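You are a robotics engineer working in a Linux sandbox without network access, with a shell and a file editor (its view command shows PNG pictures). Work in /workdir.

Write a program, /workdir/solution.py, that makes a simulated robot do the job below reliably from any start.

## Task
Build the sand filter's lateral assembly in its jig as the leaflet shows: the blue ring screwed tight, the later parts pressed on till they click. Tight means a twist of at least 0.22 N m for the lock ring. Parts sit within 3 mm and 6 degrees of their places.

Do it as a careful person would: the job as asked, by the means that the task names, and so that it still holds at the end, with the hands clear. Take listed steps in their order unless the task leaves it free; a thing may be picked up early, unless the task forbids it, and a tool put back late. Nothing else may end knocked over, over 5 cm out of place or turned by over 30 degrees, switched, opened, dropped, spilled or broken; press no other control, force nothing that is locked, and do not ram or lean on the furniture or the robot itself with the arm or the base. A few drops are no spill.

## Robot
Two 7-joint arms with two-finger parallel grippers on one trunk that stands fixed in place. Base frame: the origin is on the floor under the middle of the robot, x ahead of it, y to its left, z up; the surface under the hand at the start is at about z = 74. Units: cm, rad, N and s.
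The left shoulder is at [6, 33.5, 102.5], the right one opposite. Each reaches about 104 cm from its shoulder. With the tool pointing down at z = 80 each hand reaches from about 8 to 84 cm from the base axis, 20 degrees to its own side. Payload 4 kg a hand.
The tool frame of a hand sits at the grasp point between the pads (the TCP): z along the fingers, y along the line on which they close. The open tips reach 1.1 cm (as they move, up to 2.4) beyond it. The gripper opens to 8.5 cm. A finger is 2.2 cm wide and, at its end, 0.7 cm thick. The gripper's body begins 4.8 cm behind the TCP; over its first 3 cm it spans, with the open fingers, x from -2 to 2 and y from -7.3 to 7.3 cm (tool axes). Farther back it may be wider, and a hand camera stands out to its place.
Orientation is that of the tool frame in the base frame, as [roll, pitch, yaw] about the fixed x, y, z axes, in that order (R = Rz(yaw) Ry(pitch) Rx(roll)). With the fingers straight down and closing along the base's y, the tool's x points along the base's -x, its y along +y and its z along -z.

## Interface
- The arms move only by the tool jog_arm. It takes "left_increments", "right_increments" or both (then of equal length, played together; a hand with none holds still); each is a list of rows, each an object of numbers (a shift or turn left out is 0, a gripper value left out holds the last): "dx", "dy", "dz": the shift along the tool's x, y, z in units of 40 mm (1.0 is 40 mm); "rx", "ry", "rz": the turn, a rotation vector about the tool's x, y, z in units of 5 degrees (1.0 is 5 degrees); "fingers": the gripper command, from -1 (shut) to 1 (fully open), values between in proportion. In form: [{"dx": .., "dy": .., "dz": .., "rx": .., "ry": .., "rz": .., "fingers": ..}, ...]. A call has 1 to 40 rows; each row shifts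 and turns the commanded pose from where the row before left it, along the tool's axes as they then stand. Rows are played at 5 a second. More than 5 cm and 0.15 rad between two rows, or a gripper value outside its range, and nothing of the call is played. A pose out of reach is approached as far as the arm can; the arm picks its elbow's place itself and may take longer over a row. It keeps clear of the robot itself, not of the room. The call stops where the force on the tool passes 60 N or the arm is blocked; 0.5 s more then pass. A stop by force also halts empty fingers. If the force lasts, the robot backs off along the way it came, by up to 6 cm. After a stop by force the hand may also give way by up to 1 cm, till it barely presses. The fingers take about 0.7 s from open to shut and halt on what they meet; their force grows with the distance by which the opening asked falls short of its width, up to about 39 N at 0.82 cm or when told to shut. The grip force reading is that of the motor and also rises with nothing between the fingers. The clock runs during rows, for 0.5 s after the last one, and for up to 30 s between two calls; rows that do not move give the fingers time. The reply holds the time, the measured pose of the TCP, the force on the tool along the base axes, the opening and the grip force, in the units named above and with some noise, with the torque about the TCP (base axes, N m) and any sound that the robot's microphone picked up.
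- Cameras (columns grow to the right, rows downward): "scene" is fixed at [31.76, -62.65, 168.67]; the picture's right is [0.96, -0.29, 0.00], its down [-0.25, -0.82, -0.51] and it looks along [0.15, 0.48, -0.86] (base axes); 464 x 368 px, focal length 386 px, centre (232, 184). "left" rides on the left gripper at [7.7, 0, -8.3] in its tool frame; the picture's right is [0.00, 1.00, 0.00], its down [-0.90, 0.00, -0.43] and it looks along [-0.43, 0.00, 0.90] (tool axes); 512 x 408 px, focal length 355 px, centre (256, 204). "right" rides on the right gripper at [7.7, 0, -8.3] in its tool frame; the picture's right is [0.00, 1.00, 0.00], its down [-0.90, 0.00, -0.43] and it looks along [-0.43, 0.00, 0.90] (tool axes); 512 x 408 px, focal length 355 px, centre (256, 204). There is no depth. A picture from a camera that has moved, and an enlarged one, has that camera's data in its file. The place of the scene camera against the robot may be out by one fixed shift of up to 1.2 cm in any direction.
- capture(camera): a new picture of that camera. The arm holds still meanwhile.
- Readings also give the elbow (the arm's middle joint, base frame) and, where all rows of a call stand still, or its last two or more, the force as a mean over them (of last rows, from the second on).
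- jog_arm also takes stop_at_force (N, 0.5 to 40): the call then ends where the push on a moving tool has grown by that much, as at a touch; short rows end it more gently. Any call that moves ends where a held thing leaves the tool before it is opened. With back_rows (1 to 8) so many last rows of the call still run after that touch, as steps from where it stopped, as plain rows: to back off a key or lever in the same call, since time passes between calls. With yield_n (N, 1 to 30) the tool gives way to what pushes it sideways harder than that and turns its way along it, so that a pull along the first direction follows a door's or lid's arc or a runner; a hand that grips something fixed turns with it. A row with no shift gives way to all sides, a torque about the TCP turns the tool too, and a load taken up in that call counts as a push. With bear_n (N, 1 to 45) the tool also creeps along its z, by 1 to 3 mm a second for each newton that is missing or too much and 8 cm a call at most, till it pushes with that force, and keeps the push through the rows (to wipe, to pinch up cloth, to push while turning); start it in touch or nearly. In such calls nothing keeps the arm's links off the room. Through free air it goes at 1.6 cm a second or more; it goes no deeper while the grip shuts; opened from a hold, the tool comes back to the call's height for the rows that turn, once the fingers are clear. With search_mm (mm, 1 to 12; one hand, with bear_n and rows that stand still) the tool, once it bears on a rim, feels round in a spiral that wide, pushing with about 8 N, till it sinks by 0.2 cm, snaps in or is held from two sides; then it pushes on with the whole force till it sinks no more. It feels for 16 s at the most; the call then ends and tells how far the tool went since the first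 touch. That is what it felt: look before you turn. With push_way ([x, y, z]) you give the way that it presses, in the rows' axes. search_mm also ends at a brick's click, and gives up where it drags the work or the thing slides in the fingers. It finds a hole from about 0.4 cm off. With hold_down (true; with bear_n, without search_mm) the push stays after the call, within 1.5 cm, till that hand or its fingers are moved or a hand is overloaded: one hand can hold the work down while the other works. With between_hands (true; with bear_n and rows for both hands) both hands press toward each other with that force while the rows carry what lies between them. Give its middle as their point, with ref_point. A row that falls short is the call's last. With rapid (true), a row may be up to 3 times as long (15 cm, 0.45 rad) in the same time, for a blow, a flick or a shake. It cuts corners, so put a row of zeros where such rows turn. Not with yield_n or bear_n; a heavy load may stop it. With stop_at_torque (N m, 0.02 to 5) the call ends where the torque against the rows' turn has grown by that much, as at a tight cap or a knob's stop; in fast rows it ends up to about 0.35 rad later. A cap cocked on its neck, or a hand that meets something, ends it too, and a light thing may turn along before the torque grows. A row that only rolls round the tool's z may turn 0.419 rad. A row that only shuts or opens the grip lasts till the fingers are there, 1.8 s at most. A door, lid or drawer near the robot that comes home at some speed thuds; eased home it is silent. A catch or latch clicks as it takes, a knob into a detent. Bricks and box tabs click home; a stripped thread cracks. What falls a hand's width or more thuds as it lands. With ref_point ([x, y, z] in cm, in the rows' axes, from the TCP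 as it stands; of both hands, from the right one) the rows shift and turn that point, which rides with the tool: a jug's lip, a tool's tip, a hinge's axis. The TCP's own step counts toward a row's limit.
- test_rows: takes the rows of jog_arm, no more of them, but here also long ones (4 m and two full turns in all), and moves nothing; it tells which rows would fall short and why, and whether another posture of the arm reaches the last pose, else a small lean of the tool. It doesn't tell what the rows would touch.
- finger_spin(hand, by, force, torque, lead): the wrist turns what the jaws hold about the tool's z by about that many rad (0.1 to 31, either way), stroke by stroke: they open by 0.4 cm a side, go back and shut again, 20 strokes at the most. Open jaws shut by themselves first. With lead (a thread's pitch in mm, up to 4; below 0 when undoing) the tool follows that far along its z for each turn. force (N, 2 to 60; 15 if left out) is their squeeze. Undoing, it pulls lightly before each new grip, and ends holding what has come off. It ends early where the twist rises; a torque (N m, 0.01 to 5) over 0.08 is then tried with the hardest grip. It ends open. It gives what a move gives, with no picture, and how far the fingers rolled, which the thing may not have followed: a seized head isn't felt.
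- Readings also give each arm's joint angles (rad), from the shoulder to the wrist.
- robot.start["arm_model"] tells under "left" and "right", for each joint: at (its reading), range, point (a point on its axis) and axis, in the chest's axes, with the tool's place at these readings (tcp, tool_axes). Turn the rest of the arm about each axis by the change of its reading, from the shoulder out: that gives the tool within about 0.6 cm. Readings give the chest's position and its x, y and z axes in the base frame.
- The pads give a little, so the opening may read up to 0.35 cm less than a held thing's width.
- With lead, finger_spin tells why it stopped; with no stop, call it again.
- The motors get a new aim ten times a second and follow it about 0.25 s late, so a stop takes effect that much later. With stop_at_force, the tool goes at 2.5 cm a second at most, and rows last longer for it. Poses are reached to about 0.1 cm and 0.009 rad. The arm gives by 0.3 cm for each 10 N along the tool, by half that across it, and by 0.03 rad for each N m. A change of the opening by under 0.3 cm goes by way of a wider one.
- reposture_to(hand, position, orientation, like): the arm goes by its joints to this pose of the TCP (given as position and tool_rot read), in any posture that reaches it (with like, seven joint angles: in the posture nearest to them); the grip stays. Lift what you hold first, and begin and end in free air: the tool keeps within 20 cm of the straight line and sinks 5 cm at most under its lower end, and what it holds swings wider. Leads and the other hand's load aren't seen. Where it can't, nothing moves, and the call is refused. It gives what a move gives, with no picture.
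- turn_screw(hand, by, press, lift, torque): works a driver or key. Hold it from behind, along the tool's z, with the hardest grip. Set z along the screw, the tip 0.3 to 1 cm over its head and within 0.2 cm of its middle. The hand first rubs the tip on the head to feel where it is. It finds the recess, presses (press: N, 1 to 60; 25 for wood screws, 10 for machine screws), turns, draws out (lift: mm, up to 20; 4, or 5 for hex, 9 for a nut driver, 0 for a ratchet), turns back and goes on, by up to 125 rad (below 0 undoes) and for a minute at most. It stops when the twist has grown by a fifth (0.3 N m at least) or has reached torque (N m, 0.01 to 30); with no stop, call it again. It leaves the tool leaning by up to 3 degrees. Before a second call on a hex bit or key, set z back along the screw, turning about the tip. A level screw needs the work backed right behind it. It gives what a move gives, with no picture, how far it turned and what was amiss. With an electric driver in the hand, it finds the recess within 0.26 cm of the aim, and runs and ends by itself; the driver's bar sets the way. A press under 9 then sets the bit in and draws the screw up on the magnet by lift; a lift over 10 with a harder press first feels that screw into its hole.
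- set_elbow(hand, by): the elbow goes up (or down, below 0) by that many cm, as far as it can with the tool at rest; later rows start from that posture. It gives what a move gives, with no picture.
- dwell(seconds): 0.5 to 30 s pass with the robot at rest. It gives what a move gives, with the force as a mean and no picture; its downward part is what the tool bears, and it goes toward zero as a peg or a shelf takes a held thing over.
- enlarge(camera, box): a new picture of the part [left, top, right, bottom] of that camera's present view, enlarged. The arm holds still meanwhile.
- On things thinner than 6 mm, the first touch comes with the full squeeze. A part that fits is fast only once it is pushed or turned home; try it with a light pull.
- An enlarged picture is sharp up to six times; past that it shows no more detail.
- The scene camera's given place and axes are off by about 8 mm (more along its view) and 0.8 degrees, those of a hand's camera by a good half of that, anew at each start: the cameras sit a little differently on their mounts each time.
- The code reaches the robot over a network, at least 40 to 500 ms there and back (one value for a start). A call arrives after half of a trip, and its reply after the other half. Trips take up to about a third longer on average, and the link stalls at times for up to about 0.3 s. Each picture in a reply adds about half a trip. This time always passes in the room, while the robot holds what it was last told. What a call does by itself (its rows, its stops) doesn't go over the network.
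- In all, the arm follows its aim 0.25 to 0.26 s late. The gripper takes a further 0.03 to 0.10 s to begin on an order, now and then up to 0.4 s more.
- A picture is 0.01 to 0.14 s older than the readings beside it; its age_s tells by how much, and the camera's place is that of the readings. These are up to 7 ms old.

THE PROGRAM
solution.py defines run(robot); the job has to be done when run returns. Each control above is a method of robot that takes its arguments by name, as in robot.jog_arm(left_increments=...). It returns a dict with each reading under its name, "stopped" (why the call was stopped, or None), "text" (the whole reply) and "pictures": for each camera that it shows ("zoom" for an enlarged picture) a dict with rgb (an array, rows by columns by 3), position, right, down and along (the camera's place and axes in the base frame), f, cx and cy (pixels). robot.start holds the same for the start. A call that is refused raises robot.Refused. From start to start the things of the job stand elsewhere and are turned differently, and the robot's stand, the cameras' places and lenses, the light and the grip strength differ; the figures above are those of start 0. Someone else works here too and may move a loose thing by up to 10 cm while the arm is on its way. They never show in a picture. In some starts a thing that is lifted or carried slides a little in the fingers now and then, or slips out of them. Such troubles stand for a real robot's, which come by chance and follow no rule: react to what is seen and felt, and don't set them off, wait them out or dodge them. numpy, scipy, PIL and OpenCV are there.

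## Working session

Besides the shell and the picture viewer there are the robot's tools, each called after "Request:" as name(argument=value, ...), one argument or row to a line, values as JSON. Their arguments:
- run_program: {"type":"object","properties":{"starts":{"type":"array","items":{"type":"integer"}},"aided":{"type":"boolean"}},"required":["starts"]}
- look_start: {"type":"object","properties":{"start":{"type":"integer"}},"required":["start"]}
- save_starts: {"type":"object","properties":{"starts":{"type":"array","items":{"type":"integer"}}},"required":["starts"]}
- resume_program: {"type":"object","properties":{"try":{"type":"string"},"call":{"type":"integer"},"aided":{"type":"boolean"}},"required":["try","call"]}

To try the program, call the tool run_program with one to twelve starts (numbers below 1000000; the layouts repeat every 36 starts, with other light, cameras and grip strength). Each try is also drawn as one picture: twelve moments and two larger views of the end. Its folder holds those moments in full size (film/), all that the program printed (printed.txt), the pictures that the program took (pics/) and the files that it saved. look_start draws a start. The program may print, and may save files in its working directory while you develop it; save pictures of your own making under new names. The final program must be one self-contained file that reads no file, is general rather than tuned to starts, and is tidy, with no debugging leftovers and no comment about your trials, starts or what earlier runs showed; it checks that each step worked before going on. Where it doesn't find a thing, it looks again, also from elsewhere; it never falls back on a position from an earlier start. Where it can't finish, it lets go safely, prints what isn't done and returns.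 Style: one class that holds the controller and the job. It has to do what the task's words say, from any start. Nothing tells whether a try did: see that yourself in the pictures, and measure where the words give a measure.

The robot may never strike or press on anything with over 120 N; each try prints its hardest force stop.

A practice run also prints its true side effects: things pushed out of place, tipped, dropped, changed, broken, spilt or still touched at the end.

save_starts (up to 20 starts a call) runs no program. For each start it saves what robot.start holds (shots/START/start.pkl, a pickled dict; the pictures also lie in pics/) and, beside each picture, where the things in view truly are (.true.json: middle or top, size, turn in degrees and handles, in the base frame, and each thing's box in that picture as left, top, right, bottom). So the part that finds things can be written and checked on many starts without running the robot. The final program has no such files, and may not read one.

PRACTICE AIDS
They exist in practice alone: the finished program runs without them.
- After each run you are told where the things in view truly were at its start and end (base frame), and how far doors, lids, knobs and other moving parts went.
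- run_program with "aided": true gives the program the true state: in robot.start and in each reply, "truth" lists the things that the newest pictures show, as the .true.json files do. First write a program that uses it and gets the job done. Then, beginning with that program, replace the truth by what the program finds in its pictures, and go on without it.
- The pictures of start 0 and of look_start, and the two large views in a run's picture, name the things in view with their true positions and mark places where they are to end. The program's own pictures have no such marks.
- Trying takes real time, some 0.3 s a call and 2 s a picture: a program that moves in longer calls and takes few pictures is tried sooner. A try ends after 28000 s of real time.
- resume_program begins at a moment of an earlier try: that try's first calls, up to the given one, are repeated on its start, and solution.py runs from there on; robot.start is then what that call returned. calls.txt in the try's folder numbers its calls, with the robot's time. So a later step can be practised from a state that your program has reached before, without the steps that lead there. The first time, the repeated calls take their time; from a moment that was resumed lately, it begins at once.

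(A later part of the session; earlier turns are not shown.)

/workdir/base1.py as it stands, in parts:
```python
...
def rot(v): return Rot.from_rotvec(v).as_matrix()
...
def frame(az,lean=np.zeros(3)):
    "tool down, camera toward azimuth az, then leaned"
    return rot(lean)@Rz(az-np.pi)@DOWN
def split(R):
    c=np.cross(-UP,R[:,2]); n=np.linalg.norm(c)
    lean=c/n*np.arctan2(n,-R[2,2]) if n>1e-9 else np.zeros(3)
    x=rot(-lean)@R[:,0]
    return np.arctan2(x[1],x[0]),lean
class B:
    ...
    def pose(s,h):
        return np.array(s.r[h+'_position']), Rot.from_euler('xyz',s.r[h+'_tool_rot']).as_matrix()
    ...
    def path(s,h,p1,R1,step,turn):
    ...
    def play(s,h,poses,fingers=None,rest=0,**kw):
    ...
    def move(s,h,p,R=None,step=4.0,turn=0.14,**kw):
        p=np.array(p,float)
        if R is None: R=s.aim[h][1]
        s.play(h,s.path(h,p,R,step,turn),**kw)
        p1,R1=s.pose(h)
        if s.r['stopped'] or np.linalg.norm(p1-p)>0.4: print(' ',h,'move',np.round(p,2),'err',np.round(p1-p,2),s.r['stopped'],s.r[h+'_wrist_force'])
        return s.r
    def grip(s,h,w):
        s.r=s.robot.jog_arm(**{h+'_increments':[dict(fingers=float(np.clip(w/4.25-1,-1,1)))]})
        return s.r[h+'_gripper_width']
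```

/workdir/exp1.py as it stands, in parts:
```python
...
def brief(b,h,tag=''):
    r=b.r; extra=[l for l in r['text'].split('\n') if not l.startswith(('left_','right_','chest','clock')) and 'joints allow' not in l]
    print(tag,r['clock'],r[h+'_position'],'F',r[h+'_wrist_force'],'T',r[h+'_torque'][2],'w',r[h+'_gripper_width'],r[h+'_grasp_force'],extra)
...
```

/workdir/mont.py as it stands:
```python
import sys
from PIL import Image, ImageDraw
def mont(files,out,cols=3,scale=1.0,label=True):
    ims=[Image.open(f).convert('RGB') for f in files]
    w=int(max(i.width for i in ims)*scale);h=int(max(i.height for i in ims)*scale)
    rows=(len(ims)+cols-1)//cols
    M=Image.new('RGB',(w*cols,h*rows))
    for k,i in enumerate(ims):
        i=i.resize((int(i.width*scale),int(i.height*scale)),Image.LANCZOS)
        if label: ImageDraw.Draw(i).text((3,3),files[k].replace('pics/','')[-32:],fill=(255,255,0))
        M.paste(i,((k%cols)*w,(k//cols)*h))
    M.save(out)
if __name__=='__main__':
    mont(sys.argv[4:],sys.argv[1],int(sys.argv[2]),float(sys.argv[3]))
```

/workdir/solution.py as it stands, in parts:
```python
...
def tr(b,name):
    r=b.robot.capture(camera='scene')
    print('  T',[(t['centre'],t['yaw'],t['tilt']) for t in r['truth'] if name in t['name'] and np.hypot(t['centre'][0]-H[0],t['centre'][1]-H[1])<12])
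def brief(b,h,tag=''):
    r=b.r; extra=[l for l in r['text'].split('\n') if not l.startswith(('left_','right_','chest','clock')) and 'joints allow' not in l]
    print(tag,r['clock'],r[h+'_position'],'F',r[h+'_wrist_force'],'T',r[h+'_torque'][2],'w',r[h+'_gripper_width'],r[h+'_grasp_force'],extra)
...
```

View /workdir/v/a.png

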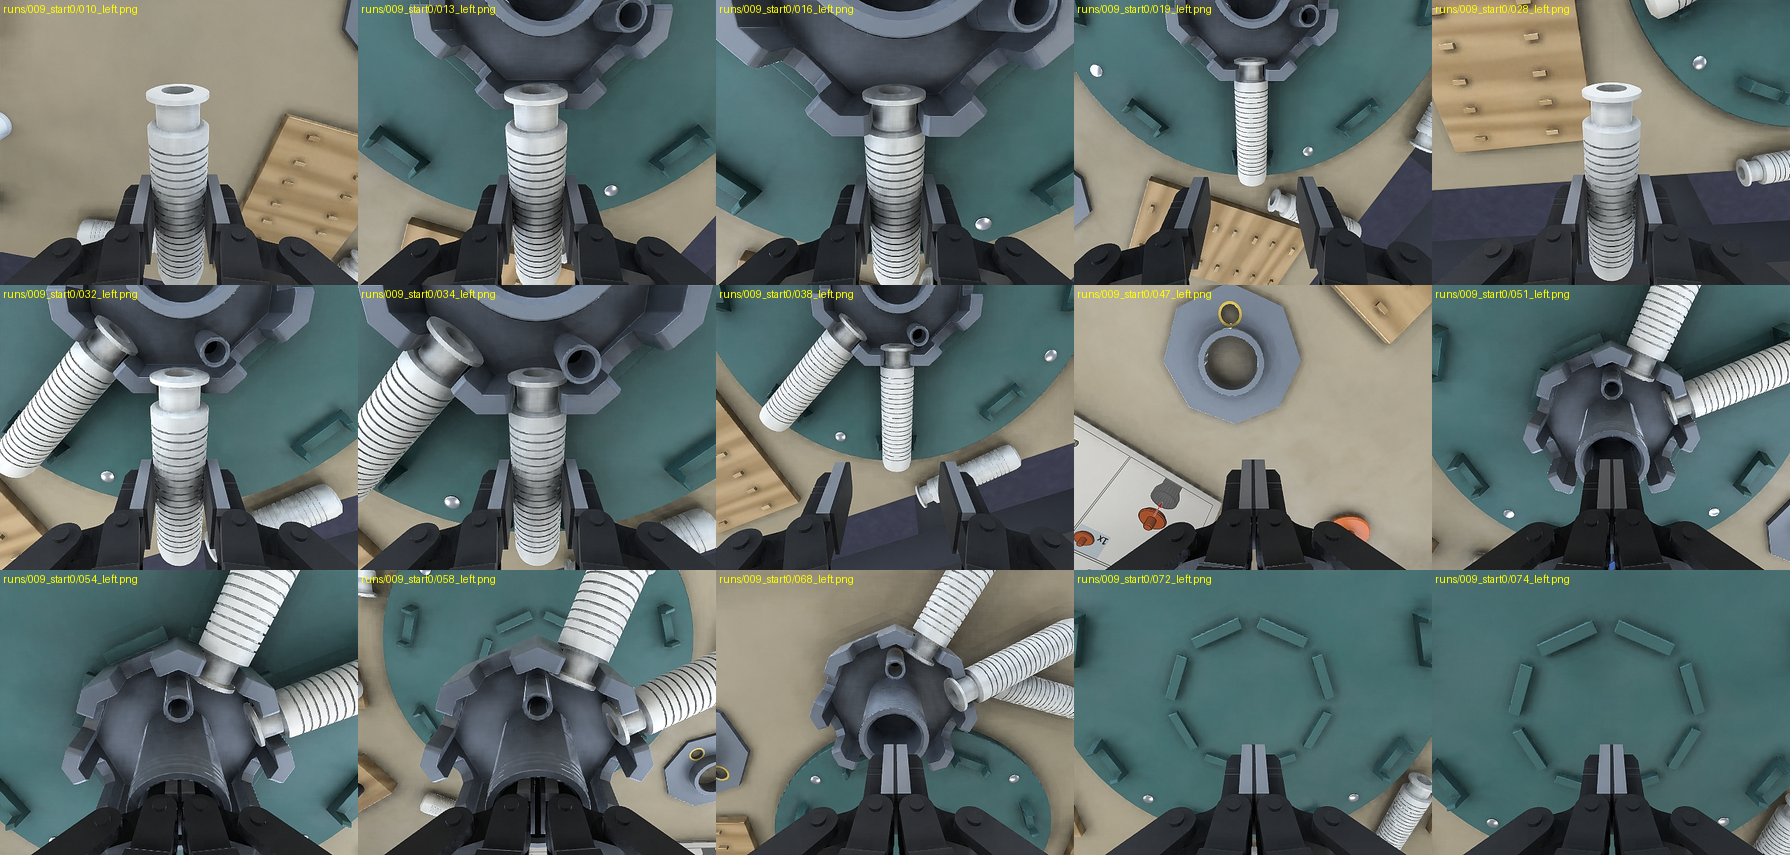

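```bash
cd /workdir && head -12 runs/009_start0/printed.txt | cut -c1-260; sed -n 34,46p runs/009_start0/calls.txt | tr '\n' ';'; ls runs/009_start0/film; cat > exp2.py <<'EOF'
def run(robot):
    b=B(robot); h='left'
    print(b.r[h+'_position'],b.r[h+'_gripper_width'])
    b.move('right',[45,-12,95],frame(2.6))
    b.move('right',[52,2,84],rot(np.array([0.83,-0.55,0])*1.0)@frame(np.radians(56)))
    def side():
        p=robot.capture(camera='right')['pictures']['right']
    for w in (7.5,6.5,6,5.5,5,4.5,4):
        b.grip(h,w); brief(b,h,str(w))
        if w in (7.5,5.5,4): side(); robot.capture(camera=h)
EOF
python3 - <<'EOF'
s=open('/workdir/exp1.py').read().split('def run')[0]
open('/workdir/expc.py','w').write(s)
EOF
cat base1.py expc.py exp2.py > solution.py
```

```text
grip 11.6 [49.68, 34.83, 76.61] F [-0.9, 0.5, -0.6] T -0.03 w 2.54 38.8 []
  left move [45.83  3.47 77.5 ] err [0.03 0.03 1.01] stopped in row 17 (left hand): the force on the tool changed by as much as was asked; the commanded pose now lies on the row's line, as far along as the tool got [-0.5, 0.4, -0.8]
down 21.4 [45.86, 3.5, 78.51] F [-0.5, 0.4, -0.8] T -0.01 w 2.54 39.0 ["stopped in row 17 (left hand): the force on the tool changed by as much as was asked; the commanded pose now lies on the row's line, as far along as the tool got"]
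  T [([45.9, 3.5, 77.1], 113.0, 1)]
  left move [34.9  11.4  76.55] err [0.02 0.03 0.5 ] stopped in row 6 (left hand): the force on the tool changed by as much as was asked; the commanded pose now lies on the row's line, as far along as the tool got [-1.4, 0.1, 1.3]
grip 30.3 [34.97, 11.44, 77.27] F [-0.5, 0.1, 4.6] T -0.02 w 2.57 39.2 []
  left move [40.56 -1.8  77.5 ] err [-0.02 -0.03  1.66] stopped in row 14 (left hand): the force on the tool changed by as much as was asked; the commanded pose now lies on the row's line, as far along as the tool got [-0.4, 0.6, 0.4]
down 38.4 [40.54, -1.83, 79.16] F [-0.4, 0.6, 0.4] T -0.02 w 2.57 39.0 ["stopped in row 14 (left hand): the force on the tool changed by as much as was asked; the commanded pose now lies on the row's line, as far along as the tool got"]
  T [([40.5, -1.8, 77.1], 157.0, 1), ([45.9, 3.5, 77.1], 113.0, 1)]
grip 48.9 [64.38, 20.56, 76.89] F [1.0, -0.4, 2.4] T 0.02 w 0.0 29.3 []
  left move [64.3  20.6  79.65] err [-0.07 -0.02 -2.12] stopped in row 3 (left hand): the held thing left the tool; the commanded pose is now the measured one [0.4, -0.4, 1.5]
  left move [49.55 -5.52 80.  ] err [-0.14  0.06  0.55] stopped in row 20 (left hand): the force on the tool changed by as much as was asked; the commanded pose now lies on the row's line, as far along as the tool got [-0.4, 0.3, 1.6]
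34 44.4 s jog_arm;35 45.6 s jog_arm;36 47.3 s jog_arm;37 48.9 s jog_arm;38 49.9 s jog_arm;39 51.2 s jog_arm;40 51.2 s capture;41 53.5 s jog_arm;42 54.2 s jog_arm;43 54.3 s capture;44 59.0 s jog_arm;45 59.0 s capture;46 64.6 s jog_arm;00_0s.png
01_13s.png
02_24s.png
03_35s.png
04_41s.png
05_53s.png
06_59s.png
07_66s.png
08_81s.png
09_90s.png
10_94s.png
11_96s.png
```

```bash
cd /workdir && cat > exp2.py <<'EOF'
def proj(pic,P):
    d=np.array(P)-np.array(pic['position']); z=d@np.array(pic['along'])
    return np.array([pic['cx']+pic['f']*(d@np.array(pic['right']))/z,pic['cy']+pic['f']*(d@np.array(pic['down']))/z]),z
def zoom(robot,h,P,size):
    p=robot.capture(camera=h)['pictures'][h]
    (u,v),z=proj(p,P); w=int(np.clip(p['f']*size/z,43,250))
    u=int(np.clip(u,w,512-w)); v=int(np.clip(v,w*.8,408-w*.8))
    robot.enlarge(camera=h,box=[u-w,v-int(w*.8),u+w,v+int(w*.8)])
def run(robot):
    b=B(robot); h='left'
    print(b.r[h+'_position'],b.r[h+'_gripper_width'])
    b.move('right',[45,-12,95],frame(2.2))
    b.move('right',[52,0,91],rot(np.array([0.83,-0.55,0])*0.8)@frame(np.radians(146)))
    for w in (7.5,6.5,6,5.5,5,4.5,4):
        b.grip(h,w); brief(b,h,str(w))
        if w in (7.5,5.5,4): zoom(robot,'right',[64.3,20.6,77],8); robot.capture(camera=h)
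EOF
cat base1.py expc.py exp2.py > solution.py
```

```text
(no output)
```

Request:
resume_program(
  try="009_start0",
  call=36,
  aided=true,
)

```text
start 0: the program ran to its end; ended at 61 s after 18 calls; force stops 0; side effects: none; picture: runs/010_start0/film.png
truly, at the start (base frame, cm): slotted lateral middle [36.8, 36.1, 75.2], turned 98.0 degrees; slotted lateral middle [30.4, -5.5, 75.2], turned -83.0 degrees; slotted lateral middle [34.9, 11.4, 75.2], turned 176.0 degrees; slotted lateral middle [49.7, 34.8, 75.2], turned -164.0 degrees; slotted lateral middle [36.3, -31.0, 76.1], turned -90.0 degrees; slotted lateral middle [36.3, -20.7, 75.2], turned 171.0 degrees; slotted lateral middle [69.0, -16.0, 75.2], turned -115.0 degrees; slotted lateral middle [38.8, -44.3, 75.2], turned -109.0 degrees; hub cover middle [64.3, 20.6, 74.9], turned -49.0 degrees; lock ring middle [68.2, -3.4, 74.8], turned -27.0 degrees; standpipe middle [50.5, -25.9, 84.4], turned 6.0 degrees; air bleed tube middle [63.8, -28.4, 82.0], turned -58.0 degrees; bleed screen middle [46.4, -42.2, 75.3], turned 30.0 degrees; diffuser cup middle [56.3, -44.2, 76.5], turned 174.0 degrees; sand shield middle [69.3, 40.1, 75.4], turned -133.0 degrees; filter hub middle [49.5, -5.5, 78.5], turned -90.0 degrees
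truly, at the end (base frame, cm): slotted lateral middle [36.8, 36.1, 75.2], turned 98.0 degrees; slotted lateral middle [30.4, -5.5, 75.2], turned -83.0 degrees; slotted lateral middle [40.6, -1.9, 77.1], turned 158.0 degrees; slotted lateral middle [45.9, 3.5, 77.1], turned 112.0 degrees; slotted lateral middle [36.3, -31.0, 76.1], turned -90.0 degrees; slotted lateral middle [36.3, -20.7, 75.2], turned 171.0 degrees; slotted lateral middle [69.0, -16.0, 75.2], turned -115.0 degrees; slotted lateral middle [38.8, -44.3, 75.2], turned -109.0 degrees; hub cover middle [61.5, 17.9, 74.9], turned -49.0 degrees; lock ring middle [68.2, -3.4, 74.8], turned -27.0 degrees; standpipe middle [50.5, -25.9, 84.4], turned 6.0 degrees; air bleed tube middle [63.8, -28.4, 82.0], turned -58.0 degrees; bleed screen middle [46.4, -42.2, 75.3], turned 30.0 degrees; diffuser cup middle [56.3, -44.2, 76.5], turned 174.0 degrees; sand shield middle [69.3, 40.1, 75.4], turned -133.0 degrees; filter hub middle [49.5, -5.5, 78.5], turned -90.0 degrees
[64.33, 20.6, 76.76] 7.52
7.5 54.0 [64.32, 20.6, 76.79] F [0.4, 0.2, 0.0] T 0.01 w 7.58 0.0 []
6.5 55.3 [64.32, 20.6, 76.79] F [0.4, -0.7, 0.3] T 0.0 w 6.49 0.2 []
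6 56.2 [64.32, 20.6, 76.79] F [0.3, -1.1, -0.3] T 0.0 w 6.04 0.2 []
5.5 57.2 [64.32, 20.59, 76.79] F [0.6, 1.3, -0.5] T -0.02 w 5.53 0.0 []
5 58.4 [64.32, 20.6, 76.79] F [0.1, -0.9, -0.3] T 0.01 w 5.05 0.1 []
4.5 59.5 [64.33, 20.6, 76.79] F [0.4, 0.1, -0.2] T -0.01 w 4.54 0.1 []
4 60.4 [64.32, 20.6, 76.79] F [0.4, 1.1, -0.5] T 0.0 w 4.03 0.0 []
```

```bash
cd /workdir; d=$(ls -d runs/* | tail -1); echo $d; python3 mont.py v/a.png 3 0.9 $(ls $d/pics/*_zoom.png) $(ls $d/pics/*_left.png | tail -3)
```

```text
runs/010_start0
```

View /workdir/v/a.png

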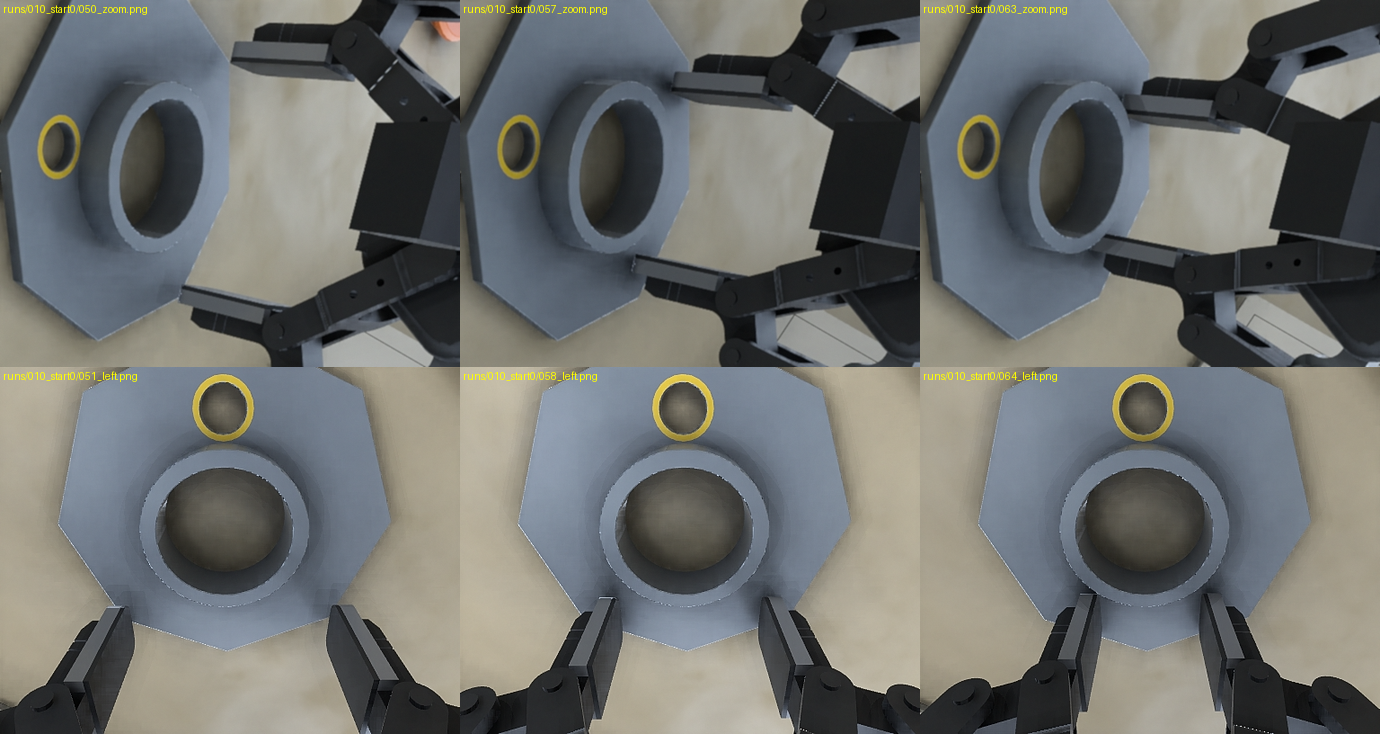

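```bash
cd /workdir; sed -n 28,34p runs/009_start0/calls.txt | tr '\n' ';'; cat >> expc.py <<'EOF'
def where(b,h,name):
    r=b.robot.capture(camera=h)
    t=[t for t in r['truth'] if name in t['name']]
    print('  at',b.r[h+'_position'],name,t[0]['centre'] if t else None)
    return t[0] if t else None
def pick2(b,h,name,p,dz,R,w,z=92):
    b.move(h,[p[0],p[1],z],R,fingers=w); t=where(b,h,name)
    p=np.array(t['centre'])+[0,0,dz]
    b.move(h,p+[0,0,4]); t=where(b,h,name); p=np.array(t['centre'])+[0,0,dz]; b.move(h,p+[0,0,4])
    b.move(h,p,step=0.5,stop_at_force=8)
    b.grip(h,0); brief(b,h,'grip'); b.move(h,[p[0],p[1],p[2]+3],step=1);b.move(h,[p[0],p[1],z]); b.robot.capture(camera=h)
    if b.r[h+'_gripper_width']<0.3: raise SystemExit
EOF
sed -i "s/b.r\['stopped'\],s.r/b.r['stopped'],s.r/; s/np.round(p1-p,2),s.r\['stopped'\],/np.round(p1-p,2),str(s.r['stopped'])[14:60],/" base1.py
sed -i "s/extra=\[l for l in/extra=[l[:150] for l in/" expc.py
cat > exp2.py <<'EOF'
def run(robot):
    b=B(robot); h='left'
    tr(b,'lat'); print([t['centre'] for t in robot.capture(camera='scene')['truth'] if 'cover' in t['name']])
    az=np.radians(-49-90)
    pick2(b,h,'cover',[64.3,20.6],1.8,frame(az),7.5,88)
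    b.move(h,H+[0,0,88],frame(np.pi)); b.move(h,H+[0,0,85]);robot.capture(camera=h)
    b.move(h,H+[0,0,80.5],step=0.25,stop_at_force=5); brief(b,h,'cover'); robot.capture(camera=h)
    b.grip(h,7); b.move(h,H+[0,0,92]); robot.capture(camera=h); tr(b,'cover')
    pick2(b,h,'ring',[68.2,-3.4],1.55,frame(np.radians(90)),7.5,88)
    b.move(h,H+[0,0,88],frame(0)); b.move(h,H+[0,0,85]);robot.capture(camera=h)
    b.move(h,H+[0,0,82],step=0.25,stop_at_force=5); brief(b,h,'ring'); robot.capture(camera=h); tr(b,'ring')
    for i in range(3):
        b.r=robot.finger_spin(hand=h,by=6,force=20,torque=0.3,lead=3); brief(b,h,'spin'); tr(b,'ring')
EOF
cat base1.py expc.py exp2.py > solution.py
```

```text
28 38.4 s jog_arm;29 38.5 s capture;30 39.5 s jog_arm;31 40.6 s jog_arm;32 40.7 s capture;33 40.8 s capture;34 44.4 s jog_arm;
```

Request:
resume_program(
  try="009_start0",
  call=33,
  aided=true,
)

```text
start 0: the program ran to its end; ended at 113 s after 43 calls; force stops 0; side effects: lat ring is still touched; picture: runs/011_start0/film.png
truly, at the start (base frame, cm): slotted lateral middle [36.8, 36.1, 75.2], turned 98.0 degrees; slotted lateral middle [30.4, -5.5, 75.2], turned -83.0 degrees; slotted lateral middle [34.9, 11.4, 75.2], turned 176.0 degrees; slotted lateral middle [49.7, 34.8, 75.2], turned -164.0 degrees; slotted lateral middle [36.3, -31.0, 76.1], turned -90.0 degrees; slotted lateral middle [36.3, -20.7, 75.2], turned 171.0 degrees; slotted lateral middle [69.0, -16.0, 75.2], turned -115.0 degrees; slotted lateral middle [38.8, -44.3, 75.2], turned -109.0 degrees; hub cover middle [64.3, 20.6, 74.9], turned -49.0 degrees; lock ring middle [68.2, -3.4, 74.8], turned -27.0 degrees; standpipe middle [50.5, -25.9, 84.4], turned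 6.0 degrees; air bleed tube middle [63.8, -28.4, 82.0], turned -58.0 degrees; bleed screen middle [46.4, -42.2, 75.3], turned 30.0 degrees; diffuser cup middle [56.3, -44.2, 76.5], turned 174.0 degrees; sand shield middle [69.3, 40.1, 75.4], turned -133.0 degrees; filter hub middle [49.5, -5.5, 78.5], turned -90.0 degrees
truly, at the end (base frame, cm): slotted lateral middle [36.8, 36.1, 75.2], turned 98.0 degrees; slotted lateral middle [30.4, -5.5, 75.2], turned -83.0 degrees; slotted lateral middle [40.6, -1.8, 77.1], turned 158.0 degrees; slotted lateral middle [45.9, 3.5, 77.1], turned 112.0 degrees; slotted lateral middle [36.3, -31.0, 76.1], turned -90.0 degrees; slotted lateral middle [36.3, -20.7, 75.2], turned 171.0 degrees; slotted lateral middle [69.0, -16.0, 75.2], turned -115.0 degrees; slotted lateral middle [38.8, -44.3, 75.2], turned -109.0 degrees; hub cover middle [49.5, -5.5, 80.4], turned -122.0 degrees; lock ring middle [51.6, -3.8, 81.8], turned -93.0 degrees; standpipe middle [50.5, -25.9, 84.4], turned 6.0 degrees; air bleed tube middle [63.8, -28.4, 82.0], turned -58.0 degrees; bleed screen middle [46.4, -42.2, 75.3], turned 30.0 degrees; diffuser cup middle [56.3, -44.2, 76.5], turned 174.0 degrees; filter hub middle [49.5, -5.5, 78.5], turned -91.0 degrees; lateral board middle [43.3, 19.3, 74.6], turned -89.0 degrees
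  T [([40.6, -1.9, 77.1], 158.0, 1), ([45.9, 3.5, 77.1], 112.0, 1)]
[[64.3, 20.6, 74.9]]
  at [64.28, 20.48, 87.83] cover [64.3, 20.6, 74.9]
  at [64.39, 20.46, 80.7] cover [62.1, 18.5, 74.9]
grip 50.5 [62.14, 18.47, 76.57] F [-0.6, -0.2, -0.5] T -0.01 w 5.42 37.9 []
  left move [49.55 -5.52 80.5 ] err [ 0.03 -0.03  3.84]  6 (left hand): the force on the tool changed  [-0.4, -0.4, -0.6]
cover 57.8 [49.58, -5.55, 84.34] F [-0.4, -0.4, -0.6] T -0.01 w 5.42 38.7 ["stopped in row 6 (left hand): the force on the tool changed by as much as was asked; the commanded pose now lies on the row's line, as far along as th"]
  T [([48.5, -5.5, 82.2], -89.0, 25)]
  at [67.95, -3.48, 87.91] ring [68.2, -3.4, 74.8]
  at [68.16, -3.4, 80.45] ring [68.2, -3.4, 74.8]
grip 77.4 [68.23, -3.59, 77.12] F [-2.8, 0.8, 10.7] T -0.06 w 5.8 39.0 []
  left move [68.2 -3.4 88. ] err [-0.06 -0.05 -1.12]  [0.2, 0.7, 0.3]
  left move [49.55 -5.52 85.  ] err [0.11 0.04 1.36]  [-2.1, 1.3, 21.1]
  left move [49.55 -5.52 82.  ] err [0.14 0.03 4.33]  3 (left hand): the force on the tool changed  [-0.9, -0.1, 1.4]
ring 85.8 [49.69, -5.49, 86.33] F [-0.9, -0.1, 1.4] T 0.03 w 5.75 38.6 ["stopped in row 3 (left hand): the force on the tool changed by as much as was asked; the commanded pose now lies on the row's line, as far along as th"]
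  T [([49.8, -5.5, 84.3], -117.0, 8)]
spin 108.4 [49.59, -5.25, 86.22] F [0.5, 0.4, -0.4] T 0.0 w 7.18 0.0 ['fingers rolled: 6.004', 'strokes: 3']
  T [([51.3, -4.7, 81.9], -90.0, 32)]
spin 111.1 [49.59, -5.24, 86.24] F [0.7, -0.2, 0.2] T 0.02 w 0.0 31.7 ['fingers rolled: 0.0', 'strokes: 0', 'stopped: the jaws are shut, and hold nothing']
  T [([51.6, -3.8, 81.8], -93.0, 29)]
spin 113.3 [49.59, -5.25, 86.24] F [-0.4, 0.2, 0.6] T 0.0 w 0.0 31.4 ['fingers rolled: 0.0', 'strokes: 0', 'stopped: the jaws are shut, and hold nothing']
  T [([51.6, -3.8, 81.8], -93.0, 29)]
```

```bash
cd /workdir && sed -n 44,52p runs/011_start0/calls.txt | tr '\n' ';'; head -3 runs/011_start0/calls.txt; cat >> expc.py <<'EOF'
def search(b,h,n,mm=4,tag='search'):
    b.r=b.robot.jog_arm(**{h+'_increments':[{}]*2},bear_n=n,search_mm=mm); b.aim[h]=b.pose(h); brief(b,h,tag)
EOF
sed -i "s/l\[:150\]/l[:260]/" expc.py
cat > exp2.py <<'EOF'
def run(robot):
    b=B(robot); h='left'
    az=np.radians(-49-90)
    pick2(b,h,'cover',[64.3,20.6],1.8,frame(az),7.5,88)
    b.move(h,H+[0,0,88],frame(np.pi)); b.move(h,H+[0,0,85]);robot.capture(camera=h)
    b.move(h,H+[0,0,80.5],step=0.25,stop_at_force=5); tr(b,'cover')
    search(b,h,10); tr(b,'cover'); robot.capture(camera=h)
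    b.grip(h,7); b.move(h,H+[0,0,92]); robot.capture(camera=h); tr(b,'cover')
    pick2(b,h,'ring',[68.2,-3.4],1.55,frame(0),7.5,88)
    b.move(h,H+[0,0,88],frame(0)); b.move(h,H+[0,0,85]);robot.capture(camera=h)
    b.move(h,H+[0,0,82],step=0.25,stop_at_force=5); brief(b,h,'ring'); robot.capture(camera=h); tr(b,'ring')
    search(b,h,8,3); tr(b,'ring')
    for i in range(4):
        b.r=robot.finger_spin(hand=h,by=6,force=20,torque=0.3,lead=3); brief(b,h,'spin'); tr(b,'ring')
    b.aim[h]=b.pose(h); b.move(h,H+[0,0,92]); robot.capture(camera=h)
EOF
cat base1.py expc.py exp2.py > solution.py
```

```text
44 53.0 s jog_arm;45 53.0 s capture;46 55.0 s jog_arm;47 55.8 s jog_arm;48 55.9 s capture;49 57.8 s jog_arm;50 57.8 s capture;51 58.8 s jog_arm;52 59.9 s jog_arm;1 2.2 s jog_arm
2 7.8 s jog_arm
3 8.8 s jog_arm
```

Request:
resume_program(
  try="009_start0",
  call=33,
  aided=true,
)

```text
start 0: the program ran to its end; ended at 207 s after 50 calls; force stops 0; side effects: none; picture: runs/012_start0/film.png
truly, at the start (base frame, cm): slotted lateral middle [36.8, 36.1, 75.2], turned 98.0 degrees; slotted lateral middle [30.4, -5.5, 75.2], turned -83.0 degrees; slotted lateral middle [34.9, 11.4, 75.2], turned 176.0 degrees; slotted lateral middle [49.7, 34.8, 75.2], turned -164.0 degrees; slotted lateral middle [36.3, -31.0, 76.1], turned -90.0 degrees; slotted lateral middle [36.3, -20.7, 75.2], turned 171.0 degrees; slotted lateral middle [69.0, -16.0, 75.2], turned -115.0 degrees; slotted lateral middle [38.8, -44.3, 75.2], turned -109.0 degrees; hub cover middle [64.3, 20.6, 74.9], turned -49.0 degrees; lock ring middle [68.2, -3.4, 74.8], turned -27.0 degrees; standpipe middle [50.5, -25.9, 84.4], turned 6.0 degrees; air bleed tube middle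 [63.8, -28.4, 82.0], turned -58.0 degrees; bleed screen middle [46.4, -42.2, 75.3], turned 30.0 degrees; diffuser cup middle [56.3, -44.2, 76.5], turned 174.0 degrees; sand shield middle [69.3, 40.1, 75.4], turned -133.0 degrees; filter hub middle [49.5, -5.5, 78.5], turned -90.0 degrees
truly, at the end (base frame, cm): slotted lateral middle [36.8, 36.1, 75.2], turned 98.0 degrees; slotted lateral middle [30.4, -5.5, 75.2], turned -83.0 degrees; slotted lateral middle [40.6, -1.9, 77.1], turned 158.0 degrees; slotted lateral middle [45.8, 3.5, 77.1], turned 111.0 degrees; slotted lateral middle [36.3, -31.0, 76.1], turned -90.0 degrees; slotted lateral middle [36.3, -20.7, 75.2], turned 171.0 degrees; slotted lateral middle [69.0, -16.0, 75.2], turned -115.0 degrees; slotted lateral middle [38.8, -44.3, 75.2], turned -109.0 degrees; hub cover middle [49.6, -5.4, 79.7], turned -88.0 degrees; lock ring middle [49.5, -5.5, 81.4], turned -37.0 degrees; standpipe middle [50.5, -25.9, 84.4], turned 6.0 degrees; air bleed tube middle [63.8, -28.4, 82.0], turned -58.0 degrees; bleed screen middle [46.4, -42.2, 75.3], turned 30.0 degrees; diffuser cup middle [56.3, -44.2, 76.5], turned 174.0 degrees; sand shield middle [69.3, 40.1, 75.4], turned -133.0 degrees; filter hub middle [49.5, -5.5, 78.5], turned -89.0 degrees
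  at [64.32, 20.52, 87.86] cover [64.3, 20.6, 74.9]
  at [64.43, 20.45, 80.56] cover [62.1, 18.5, 74.9]
grip 50.3 [62.06, 18.41, 76.63] F [0.4, 0.8, 0.6] T -0.02 w 5.4 38.8 []
  left move [49.55 -5.52 80.5 ] err [ 0.   -0.09  3.91]  6 (left hand): the force on the tool changed  [-0.8, -0.1, 0.9]
  T [([48.8, -5.6, 82.7], -90.0, 0)]
search 65.2 [50.14, -5.56, 81.38] F [1.0, 0.8, -0.3] T -0.01 w 5.4 38.6 ['the left tool went since the first touch: [0.59, 0.07, -3.0]', 'stopped in row 2 (left hand): it sank and bears again, or is held from two sides; the commanded pose is now the measured one']
  T [([49.4, -5.6, 79.7], -90.0, 0)]
  T [([49.4, -5.6, 79.7], -90.0, 0)]
  at [68.07, -3.23, 87.83] ring [68.2, -3.4, 74.8]
  at [68.09, -3.2, 80.37] ring [68.2, -3.4, 74.8]
grip 80.0 [68.24, -3.4, 76.18] F [0.6, -0.4, 0.0] T 0.0 w 5.74 38.4 []
  left move [68.2 -3.4 88. ] err [-0.01  0.04 -1.19]  [0.7, 0.5, 0.0]
  left move [49.55 -5.52 82.  ] err [0.01 0.06 1.67]  7 (left hand): the force on the tool changed  [0.0, -1.0, 1.1]
ring 88.7 [49.56, -5.46, 83.67] F [0.0, -1.0, 1.1] T 0.03 w 5.74 38.7 ["stopped in row 7 (left hand): the force on the tool changed by as much as was asked; the commanded pose now lies on the row's line, as far along as the tool got"]
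  T [([49.5, -5.4, 82.3], -27.0, 0)]
search 106.0 [49.54, -5.5, 83.66] F [3.1, 1.6, 8.5] T -0.07 w 5.74 38.9 ['the left tool went since the first touch: [-0.02, -0.03, -0.01]']
  T [([49.5, -5.5, 82.3], -28.0, 0)]
spin 128.4 [49.55, -5.48, 83.49] F [-0.3, 0.1, 0.5] T 0.02 w 7.18 0.0 ['fingers rolled: 6.004', 'strokes: 3']
  T [([49.5, -5.5, 82.0], -11.0, 0)]
spin 159.9 [49.58, -5.48, 83.25] F [-0.1, 0.2, 0.5] T -0.01 w 7.18 0.1 ['fingers rolled: 6.004', 'strokes: 3']
  T [([49.5, -5.5, 81.7], 5.0, 0)]
spin 191.0 [49.46, -5.51, 83.08] F [-0.2, 0.2, -0.1] T 0.03 w 7.18 0.1 ['fingers rolled: 6.004', 'strokes: 3']
  T [([49.5, -5.5, 81.4], 21.0, 0)]
spin 205.2 [49.41, -5.54, 83.09] F [-0.3, -0.7, 0.0] T -0.01 w 7.18 0.1 ['fingers rolled: 0.733', 'strokes: 2', 'stopped: the twist at the wrist rose to the torque asked for']
  T [([49.5, -5.5, 81.4], -37.0, 0)]
```

```bash
cd /workdir
tail -2 runs/012_start0/calls.txt; cat >> expc.py <<'EOF'
def push(b,h,name,depth,Fs=(4,10,20,30)):
    for F in Fs:
        p=b.aim[h][0].copy(); b.play(h,b.path(h,p-[0,0,depth],b.aim[h][1],0.15,0.1),stop_at_force=F); brief(b,h,f'push{F}'); tr(b,name)
        if 'click' in b.r['text']: break
EOF
sed -i "s/extra=\[l\[:260\]/extra=[l.replace('the force on the tool changed by as much as was asked','FORCE').split('; the commanded')[0][:260]/" expc.py
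cat > exp2.py <<'EOF'
def run(robot):
    b=B(robot); h='right'
    b.r=robot.dwell(seconds=0.5)
    b.move('left',[40,45,110],frame(-2))
    S=H+[-3.7,0,0]
    b.move(h,[55,-36,100],frame(0))
    pick2(b,h,'tube',[63.8,-28.4],3.3,frame(0),3,100)
    b.move(h,S+[0,0,100],frame(np.pi/2)); b.move(h,S+[0,0,91]);robot.capture(camera=h); tr(b,'tube')
    b.move(h,S+[0,0,86],step=0.2,stop_at_force=3); brief(b,h,'tube'); tr(b,'tube'); robot.capture(camera=h)
    push(b,h,'tube',2)
    b.grip(h,3); b.move(h,S+[0,0,100]); tr(b,'tube')
    b.move(h,[46.4,-42.2,100],frame(0))
    pick2(b,h,'screen',[46.4,-42.2],1.3,frame(0),4,100)
    b.move(h,S+[0,0,100],frame(np.pi/2)); b.move(h,S+[0,0,94]);robot.capture(camera=h); tr(b,'screen')
    b.move(h,S+[0,0,90],step=0.2,stop_at_force=3); brief(b,h,'screen'); tr(b,'screen'); robot.capture(camera=h)
    push(b,h,'screen',2)
    b.grip(h,3); b.move(h,S+[0,0,102]); tr(b,'screen')
EOF
cat base1.py expc.py exp2.py > solution.py
```

```text
82 206.4 s jog_arm
83 206.5 s capture
```

Request:
resume_program(
  try="012_start0",
  call=82,
  aided=true,
)

```text
start 0: the program ran to its end; ended at 286 s after 60 calls; force stops 0; side effects: none; picture: runs/013_start0/film.png
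truly, at the start (base frame, cm): slotted lateral middle [36.8, 36.1, 75.2], turned 98.0 degrees; slotted lateral middle [30.4, -5.5, 75.2], turned -83.0 degrees; slotted lateral middle [34.9, 11.4, 75.2], turned 176.0 degrees; slotted lateral middle [49.7, 34.8, 75.2], turned -164.0 degrees; slotted lateral middle [36.3, -31.0, 76.1], turned -90.0 degrees; slotted lateral middle [36.3, -20.7, 75.2], turned 171.0 degrees; slotted lateral middle [69.0, -16.0, 75.2], turned -115.0 degrees; slotted lateral middle [38.8, -44.3, 75.2], turned -109.0 degrees; hub cover middle [64.3, 20.6, 74.9], turned -49.0 degrees; lock ring middle [68.2, -3.4, 74.8], turned -27.0 degrees; standpipe middle [50.5, -25.9, 84.4], turned 6.0 degrees; air bleed tube middle [63.8, -28.4, 82.0], turned -58.0 degrees; bleed screen middle [46.4, -42.2, 75.3], turned 30.0 degrees; diffuser cup middle [56.3, -44.2, 76.5], turned 174.0 degrees; sand shield middle [69.3, 40.1, 75.4], turned -133.0 degrees; filter hub middle [49.5, -5.5, 78.5], turned -90.0 degrees
truly, at the end (base frame, cm): slotted lateral middle [36.8, 36.1, 75.2], turned 98.0 degrees; slotted lateral middle [30.4, -5.5, 75.2], turned -83.0 degrees; slotted lateral middle [40.6, -1.8, 77.1], turned 158.0 degrees; slotted lateral middle [45.8, 3.5, 77.1], turned 111.0 degrees; slotted lateral middle [36.3, -31.0, 76.1], turned -90.0 degrees; slotted lateral middle [36.3, -20.7, 75.2], turned 171.0 degrees; slotted lateral middle [69.0, -16.0, 75.2], turned -115.0 degrees; slotted lateral middle [38.8, -44.3, 75.2], turned -109.0 degrees; hub cover middle [49.6, -5.5, 79.7], turned -89.0 degrees; lock ring middle [49.5, -5.5, 81.4], turned -36.0 degrees; standpipe middle [50.5, -25.9, 84.4], turned 6.0 degrees; air bleed tube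 middle [45.8, -5.6, 83.4], turned 32.0 degrees; bleed screen middle [45.8, -5.6, 90.2], turned 115.0 degrees; diffuser cup middle [56.3, -44.2, 76.5], turned 174.0 degrees; sand shield middle [69.3, 40.1, 75.4], turned -133.0 degrees; filter hub middle [49.5, -5.5, 78.5], turned -89.0 degrees
  at [63.85, -28.29, 100.1] tube [63.8, -28.4, 82.0]
  at [63.76, -28.43, 89.42] tube [63.8, -28.4, 82.0]
grip 226.5 [63.78, -28.4, 85.2] F [0.0, -0.2, -0.1] T 0.0 w 0.97 38.2 []
  T [([45.8, -5.6, 88.0], 32.0, 0)]
  right move [45.85 -5.52 86.  ] err [ 0.   -0.05  0.58]  25 (right hand): the force on the tool change [-1.2, 0.4, -0.2]
tube 239.2 [45.85, -5.57, 86.58] F [-1.2, 0.4, -0.2] T -0.03 w 0.97 37.5 ['heard: snap', 'stopped in row 25 (right hand): FORCE']
  T [([45.8, -5.5, 83.4], 32.0, 0)]
push4 240.7 [45.84, -5.57, 86.58] F [1.0, 0.1, 0.0] T 0.03 w 0.97 38.2 ['stopped in row 4 (right hand): FORCE']
  T [([45.8, -5.5, 83.4], 32.0, 0)]
push10 242.4 [45.85, -5.56, 86.58] F [0.4, -0.5, 0.9] T 0.0 w 0.97 37.5 ['stopped in row 5 (right hand): FORCE']
  T [([45.8, -5.5, 83.4], 32.0, 0)]
push20 245.0 [45.87, -5.55, 86.57] F [-0.7, -0.5, 0.8] T 0.02 w 0.97 38.0 ['stopped in row 10 (right hand): FORCE']
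  T [([45.8, -5.5, 83.5], 33.0, 0)]
push30 248.3 [45.9, -5.55, 86.56] F [0.3, 0.1, 0.7] T 0.0 w 0.97 38.3 ['stopped in row 13 (right hand): FORCE']
  T [([45.8, -5.5, 83.5], 33.0, 0)]
  T [([45.8, -5.5, 83.4], 33.0, 0)]
  at [46.47, -42.18, 99.97] screen [46.4, -42.2, 75.3]
  at [46.38, -41.9, 80.44] screen [46.4, -42.2, 75.3]
grip 262.4 [46.4, -42.09, 76.59] F [-0.5, -0.7, 0.0] T 0.02 w 1.57 38.6 []
  T [([45.7, -5.7, 92.8], 120.0, 0)]
  right move [45.85 -5.52 90.  ] err [-0.06  0.    1.48]  15 (right hand): the force on the tool change [-0.4, 0.8, 0.9]
screen 274.2 [45.79, -5.52, 91.48] F [-0.4, 0.8, 0.9] T 0.01 w 1.57 39.1 ['heard: snap', 'stopped in row 15 (right hand): FORCE']
  T [([45.8, -5.6, 90.2], 120.0, 0)]
push4 275.8 [45.78, -5.52, 91.48] F [0.0, 1.1, 0.4] T 0.04 w 1.57 38.4 ['stopped in row 4 (right hand): FORCE']
  T [([45.8, -5.6, 90.2], 120.0, 0)]
push10 277.7 [45.79, -5.52, 91.48] F [-0.4, 0.6, 0.7] T 0.02 w 1.57 38.7 ['stopped in row 6 (right hand): FORCE']
  T [([45.8, -5.6, 90.2], 120.0, 0)]
push20 280.4 [45.8, -5.52, 91.47] F [0.4, 1.2, -0.3] T 0.02 w 1.57 38.6 ['stopped in row 10 (right hand): FORCE']
  T [([45.8, -5.6, 90.2], 119.0, 0)]
push30 283.9 [45.87, -5.52, 91.37] F [-2.2, 0.1, 1.8] T 0.01 w 1.57 38.7 ['stopped in row 14 (right hand): FORCE']
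  T [([45.9, -5.6, 90.2], 115.0, 0)]
  T [([45.8, -5.6, 90.2], 115.0, 0)]
```

```bash
cd /workdir
tail -1 runs/013_start0/calls.txt
cat > exp2.py <<'EOF'
def run(robot):
    b=B(robot); h='right'
    b.r=robot.dwell(seconds=0.5)
    b.move(h,[45,-10,104])
    pick2(b,h,'standpipe',[50.5,-25.9],9.75,frame(np.pi/2),5,105)
    b.move(h,H+[0,0,105],frame(0)); b.move(h,H+[0,0,102.5]);robot.capture(camera=h); tr(b,'pipe')
    b.move(h,H+[0,0,95],step=0.2,stop_at_force=3); brief(b,h,'pipe'); tr(b,'pipe'); robot.capture(camera=h)
    if 'snap' not in b.r['text']: search(b,h,20); tr(b,'pipe')
    b.grip(h,5); b.move(h,H+[0,0,106]); tr(b,'pipe')
    b.move(h,[56,-44,106],frame(0))
    pick2(b,h,'cup',[56.3,-44.2],3.2,frame(0),7.5,106)
    b.move(h,H+[0,0,106],frame(0)); b.move(h,H+[0,0,103.5]);robot.capture(camera=h); tr(b,'cup')
    b.move(h,H+[0,0,97],step=0.2,stop_at_force=3); brief(b,h,'cup'); tr(b,'cup'); robot.capture(camera=h)
    if 'snap' not in b.r['text']: search(b,h,20); tr(b,'cup')
    b.grip(h,7.5); b.move(h,H+[0,0,108]); tr(b,'cup'); b.move(h,[40,-45,110],frame(2))
    h='left'
    pick2(b,h,'shield',[69.3,40.1],2.0,frame(0),4,108)
    b.move(h,H+[0,0,108],frame(0)); b.move(h,H+[0,0,105.5]);robot.capture(camera=h); tr(b,'shield')
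    b.move(h,H+[0,0,100],step=0.2,stop_at_force=3); brief(b,h,'shield'); tr(b,'shield'); robot.capture(camera=h)
    if 'snap' not in b.r['text']: search(b,h,20); tr(b,'shield')
    b.grip(h,4); b.move(h,H+[0,0,109]); tr(b,'shield');robot.capture(camera=h)
EOF
cat base1.py expc.py exp2.py > solution.py
```

```text
142 286.2 s capture
```

Request:
resume_program(
  try="013_start0",
  call=141,
  aided=true,
)

```text
start 0: the program ran to its end; ended at 362 s after 67 calls; force stops 0; side effects: none; picture: runs/014_start0/film.png
truly, at the start (base frame, cm): slotted lateral middle [36.8, 36.1, 75.2], turned 98.0 degrees; slotted lateral middle [30.4, -5.5, 75.2], turned -83.0 degrees; slotted lateral middle [34.9, 11.4, 75.2], turned 176.0 degrees; slotted lateral middle [49.7, 34.8, 75.2], turned -164.0 degrees; slotted lateral middle [36.3, -31.0, 76.1], turned -90.0 degrees; slotted lateral middle [36.3, -20.7, 75.2], turned 171.0 degrees; slotted lateral middle [69.0, -16.0, 75.2], turned -115.0 degrees; slotted lateral middle [38.8, -44.3, 75.2], turned -109.0 degrees; hub cover middle [64.3, 20.6, 74.9], turned -49.0 degrees; lock ring middle [68.2, -3.4, 74.8], turned -27.0 degrees; standpipe middle [50.5, -25.9, 84.4], turned 6.0 degrees; air bleed tube middle [63.8, -28.4, 82.0], turned -58.0 degrees; bleed screen middle [46.4, -42.2, 75.3], turned 30.0 degrees; diffuser cup middle [56.3, -44.2, 76.5], turned 174.0 degrees; sand shield middle [69.3, 40.1, 75.4], turned -133.0 degrees; filter hub middle [49.5, -5.5, 78.5], turned -90.0 degrees
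truly, at the end (base frame, cm): slotted lateral middle [36.8, 36.1, 75.2], turned 98.0 degrees; slotted lateral middle [30.4, -5.5, 75.2], turned -83.0 degrees; slotted lateral middle [40.6, -1.8, 77.1], turned 158.0 degrees; slotted lateral middle [45.9, 3.5, 77.1], turned 112.0 degrees; slotted lateral middle [36.3, -31.0, 76.1], turned -90.0 degrees; slotted lateral middle [36.3, -20.7, 75.2], turned 171.0 degrees; slotted lateral middle [69.0, -16.0, 75.2], turned -115.0 degrees; slotted lateral middle [38.8, -44.3, 75.2], turned -109.0 degrees; hub cover middle [49.6, -5.5, 79.7], turned -90.0 degrees; lock ring middle [49.5, -5.5, 81.4], turned -37.0 degrees; standpipe middle [49.5, -5.5, 87.7], turned -85.0 degrees; bleed screen middle [45.8, -5.5, 90.2], turned 114.0 degrees; diffuser cup middle [49.5, -5.5, 97.7], turned 173.0 degrees; sand shield middle [49.5, -5.5, 101.0], turned -133.0 degrees; filter hub middle [49.5, -5.5, 78.5], turned -90.0 degrees; lateral board middle [43.5, -31.0, 74.6], turned -90.0 degrees
  at [50.5, -26.09, 105.2] standpipe [50.5, -25.9, 84.4]
  at [50.39, -25.87, 98.18] standpipe [50.5, -25.9, 84.4]
grip 294.0 [50.49, -25.89, 94.25] F [0.2, 0.6, 1.8] T -0.01 w 3.16 38.9 []
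  T [([49.5, -5.6, 92.5], -84.0, 0)]
  right move [49.55 -5.52 95.  ] err [0.05 0.06 2.66]  26 (right hand): the force on the tool change [-0.1, -0.7, -0.1]
pipe 306.1 [49.6, -5.46, 97.66] F [-0.1, -0.7, -0.1] T -0.03 w 3.16 38.5 ['stopped in row 26 (right hand): FORCE']
  T [([49.6, -5.5, 87.8], -84.0, 0)]
search 308.4 [49.52, -5.47, 97.54] F [-1.7, -0.5, 0.8] T 0.0 w 3.16 38.6 ['the right tool went since the first touch: [-0.06, 0.0, -0.07]', 'heard: snap', 'stopped in row 2 (right hand): it sank and bears again, or is held from two sides']
  T [([49.5, -5.5, 87.7], -84.0, 0)]
  T [([49.5, -5.5, 87.7], -84.0, 0)]
  at [56.42, -44.21, 106.03] cup [56.3, -44.2, 76.5]
  right move [ 56.3 -44.2  83.7] err [ 0.05 -0.32  0.36]  [0.1, 0.6, 0.2]
  at [56.35, -44.52, 84.06] cup [56.3, -44.2, 76.5]
  right move [ 56.3 -44.2  79.7] err [-0.04  0.26 -0.45]  [0.5, 0.2, 0.7]
grip 320.6 [56.26, -43.95, 79.34] F [-0.1, -0.1, -0.9] T 0.03 w 5.53 38.0 []
  T [([49.4, -5.6, 100.8], 174.0, 0)]
  right move [49.55 -5.52 97.  ] err [-0.07 -0.03  3.56]  17 (right hand): the force on the tool change [0.6, -0.5, -2.3]
cup 331.5 [49.48, -5.55, 100.56] F [0.6, -0.5, -2.3] T 0.02 w 5.53 38.6 ['heard: snap', 'stopped in row 17 (right hand): FORCE']
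  T [([49.5, -5.5, 97.7], 174.0, 0)]
  T [([49.5, -5.5, 97.7], 173.0, 0)]
  at [69.24, 40.18, 107.9] shield [69.3, 40.1, 75.4]
  at [69.54, 40.03, 81.32] shield [69.3, 40.1, 75.4]
grip 348.3 [69.27, 40.27, 77.5] F [-0.1, -0.6, -0.6] T -0.02 w 1.84 39.2 []
  T [([49.6, -5.6, 103.4], -133.0, 0)]
  left move [ 49.55  -5.52 100.  ] err [-0.09  0.    3.13]  14 (left hand): the force on the tool changed [1.0, 0.2, -2.9]
shield 359.6 [49.46, -5.52, 103.13] F [1.0, 0.2, -2.9] T -0.05 w 1.84 38.7 ['heard: snap', 'stopped in row 14 (left hand): FORCE']
  T [([49.5, -5.5, 101.0], -133.0, 0)]
  T [([49.5, -5.5, 101.0], -133.0, 0)]
```

```bash
cd /workdir; d=$(ls -d runs/* | tail -1); echo $d; python3 mont.py v/a.png 6 0.6 $(ls runs/012_start0/pics/*_left.png | tail -9 | sed -n '1p;3p;4p;7p;8p;9p') $(ls runs/013_start0/pics/*_right.png | tail -10 | sed -n '3,5p;8,10p') $(ls $d/pics/*_right.png | tail -10 | sed -n '3,5p;8,10p') $(ls $d/pics/*_left.png | tail -5)
```

```text
runs/014_start0
```

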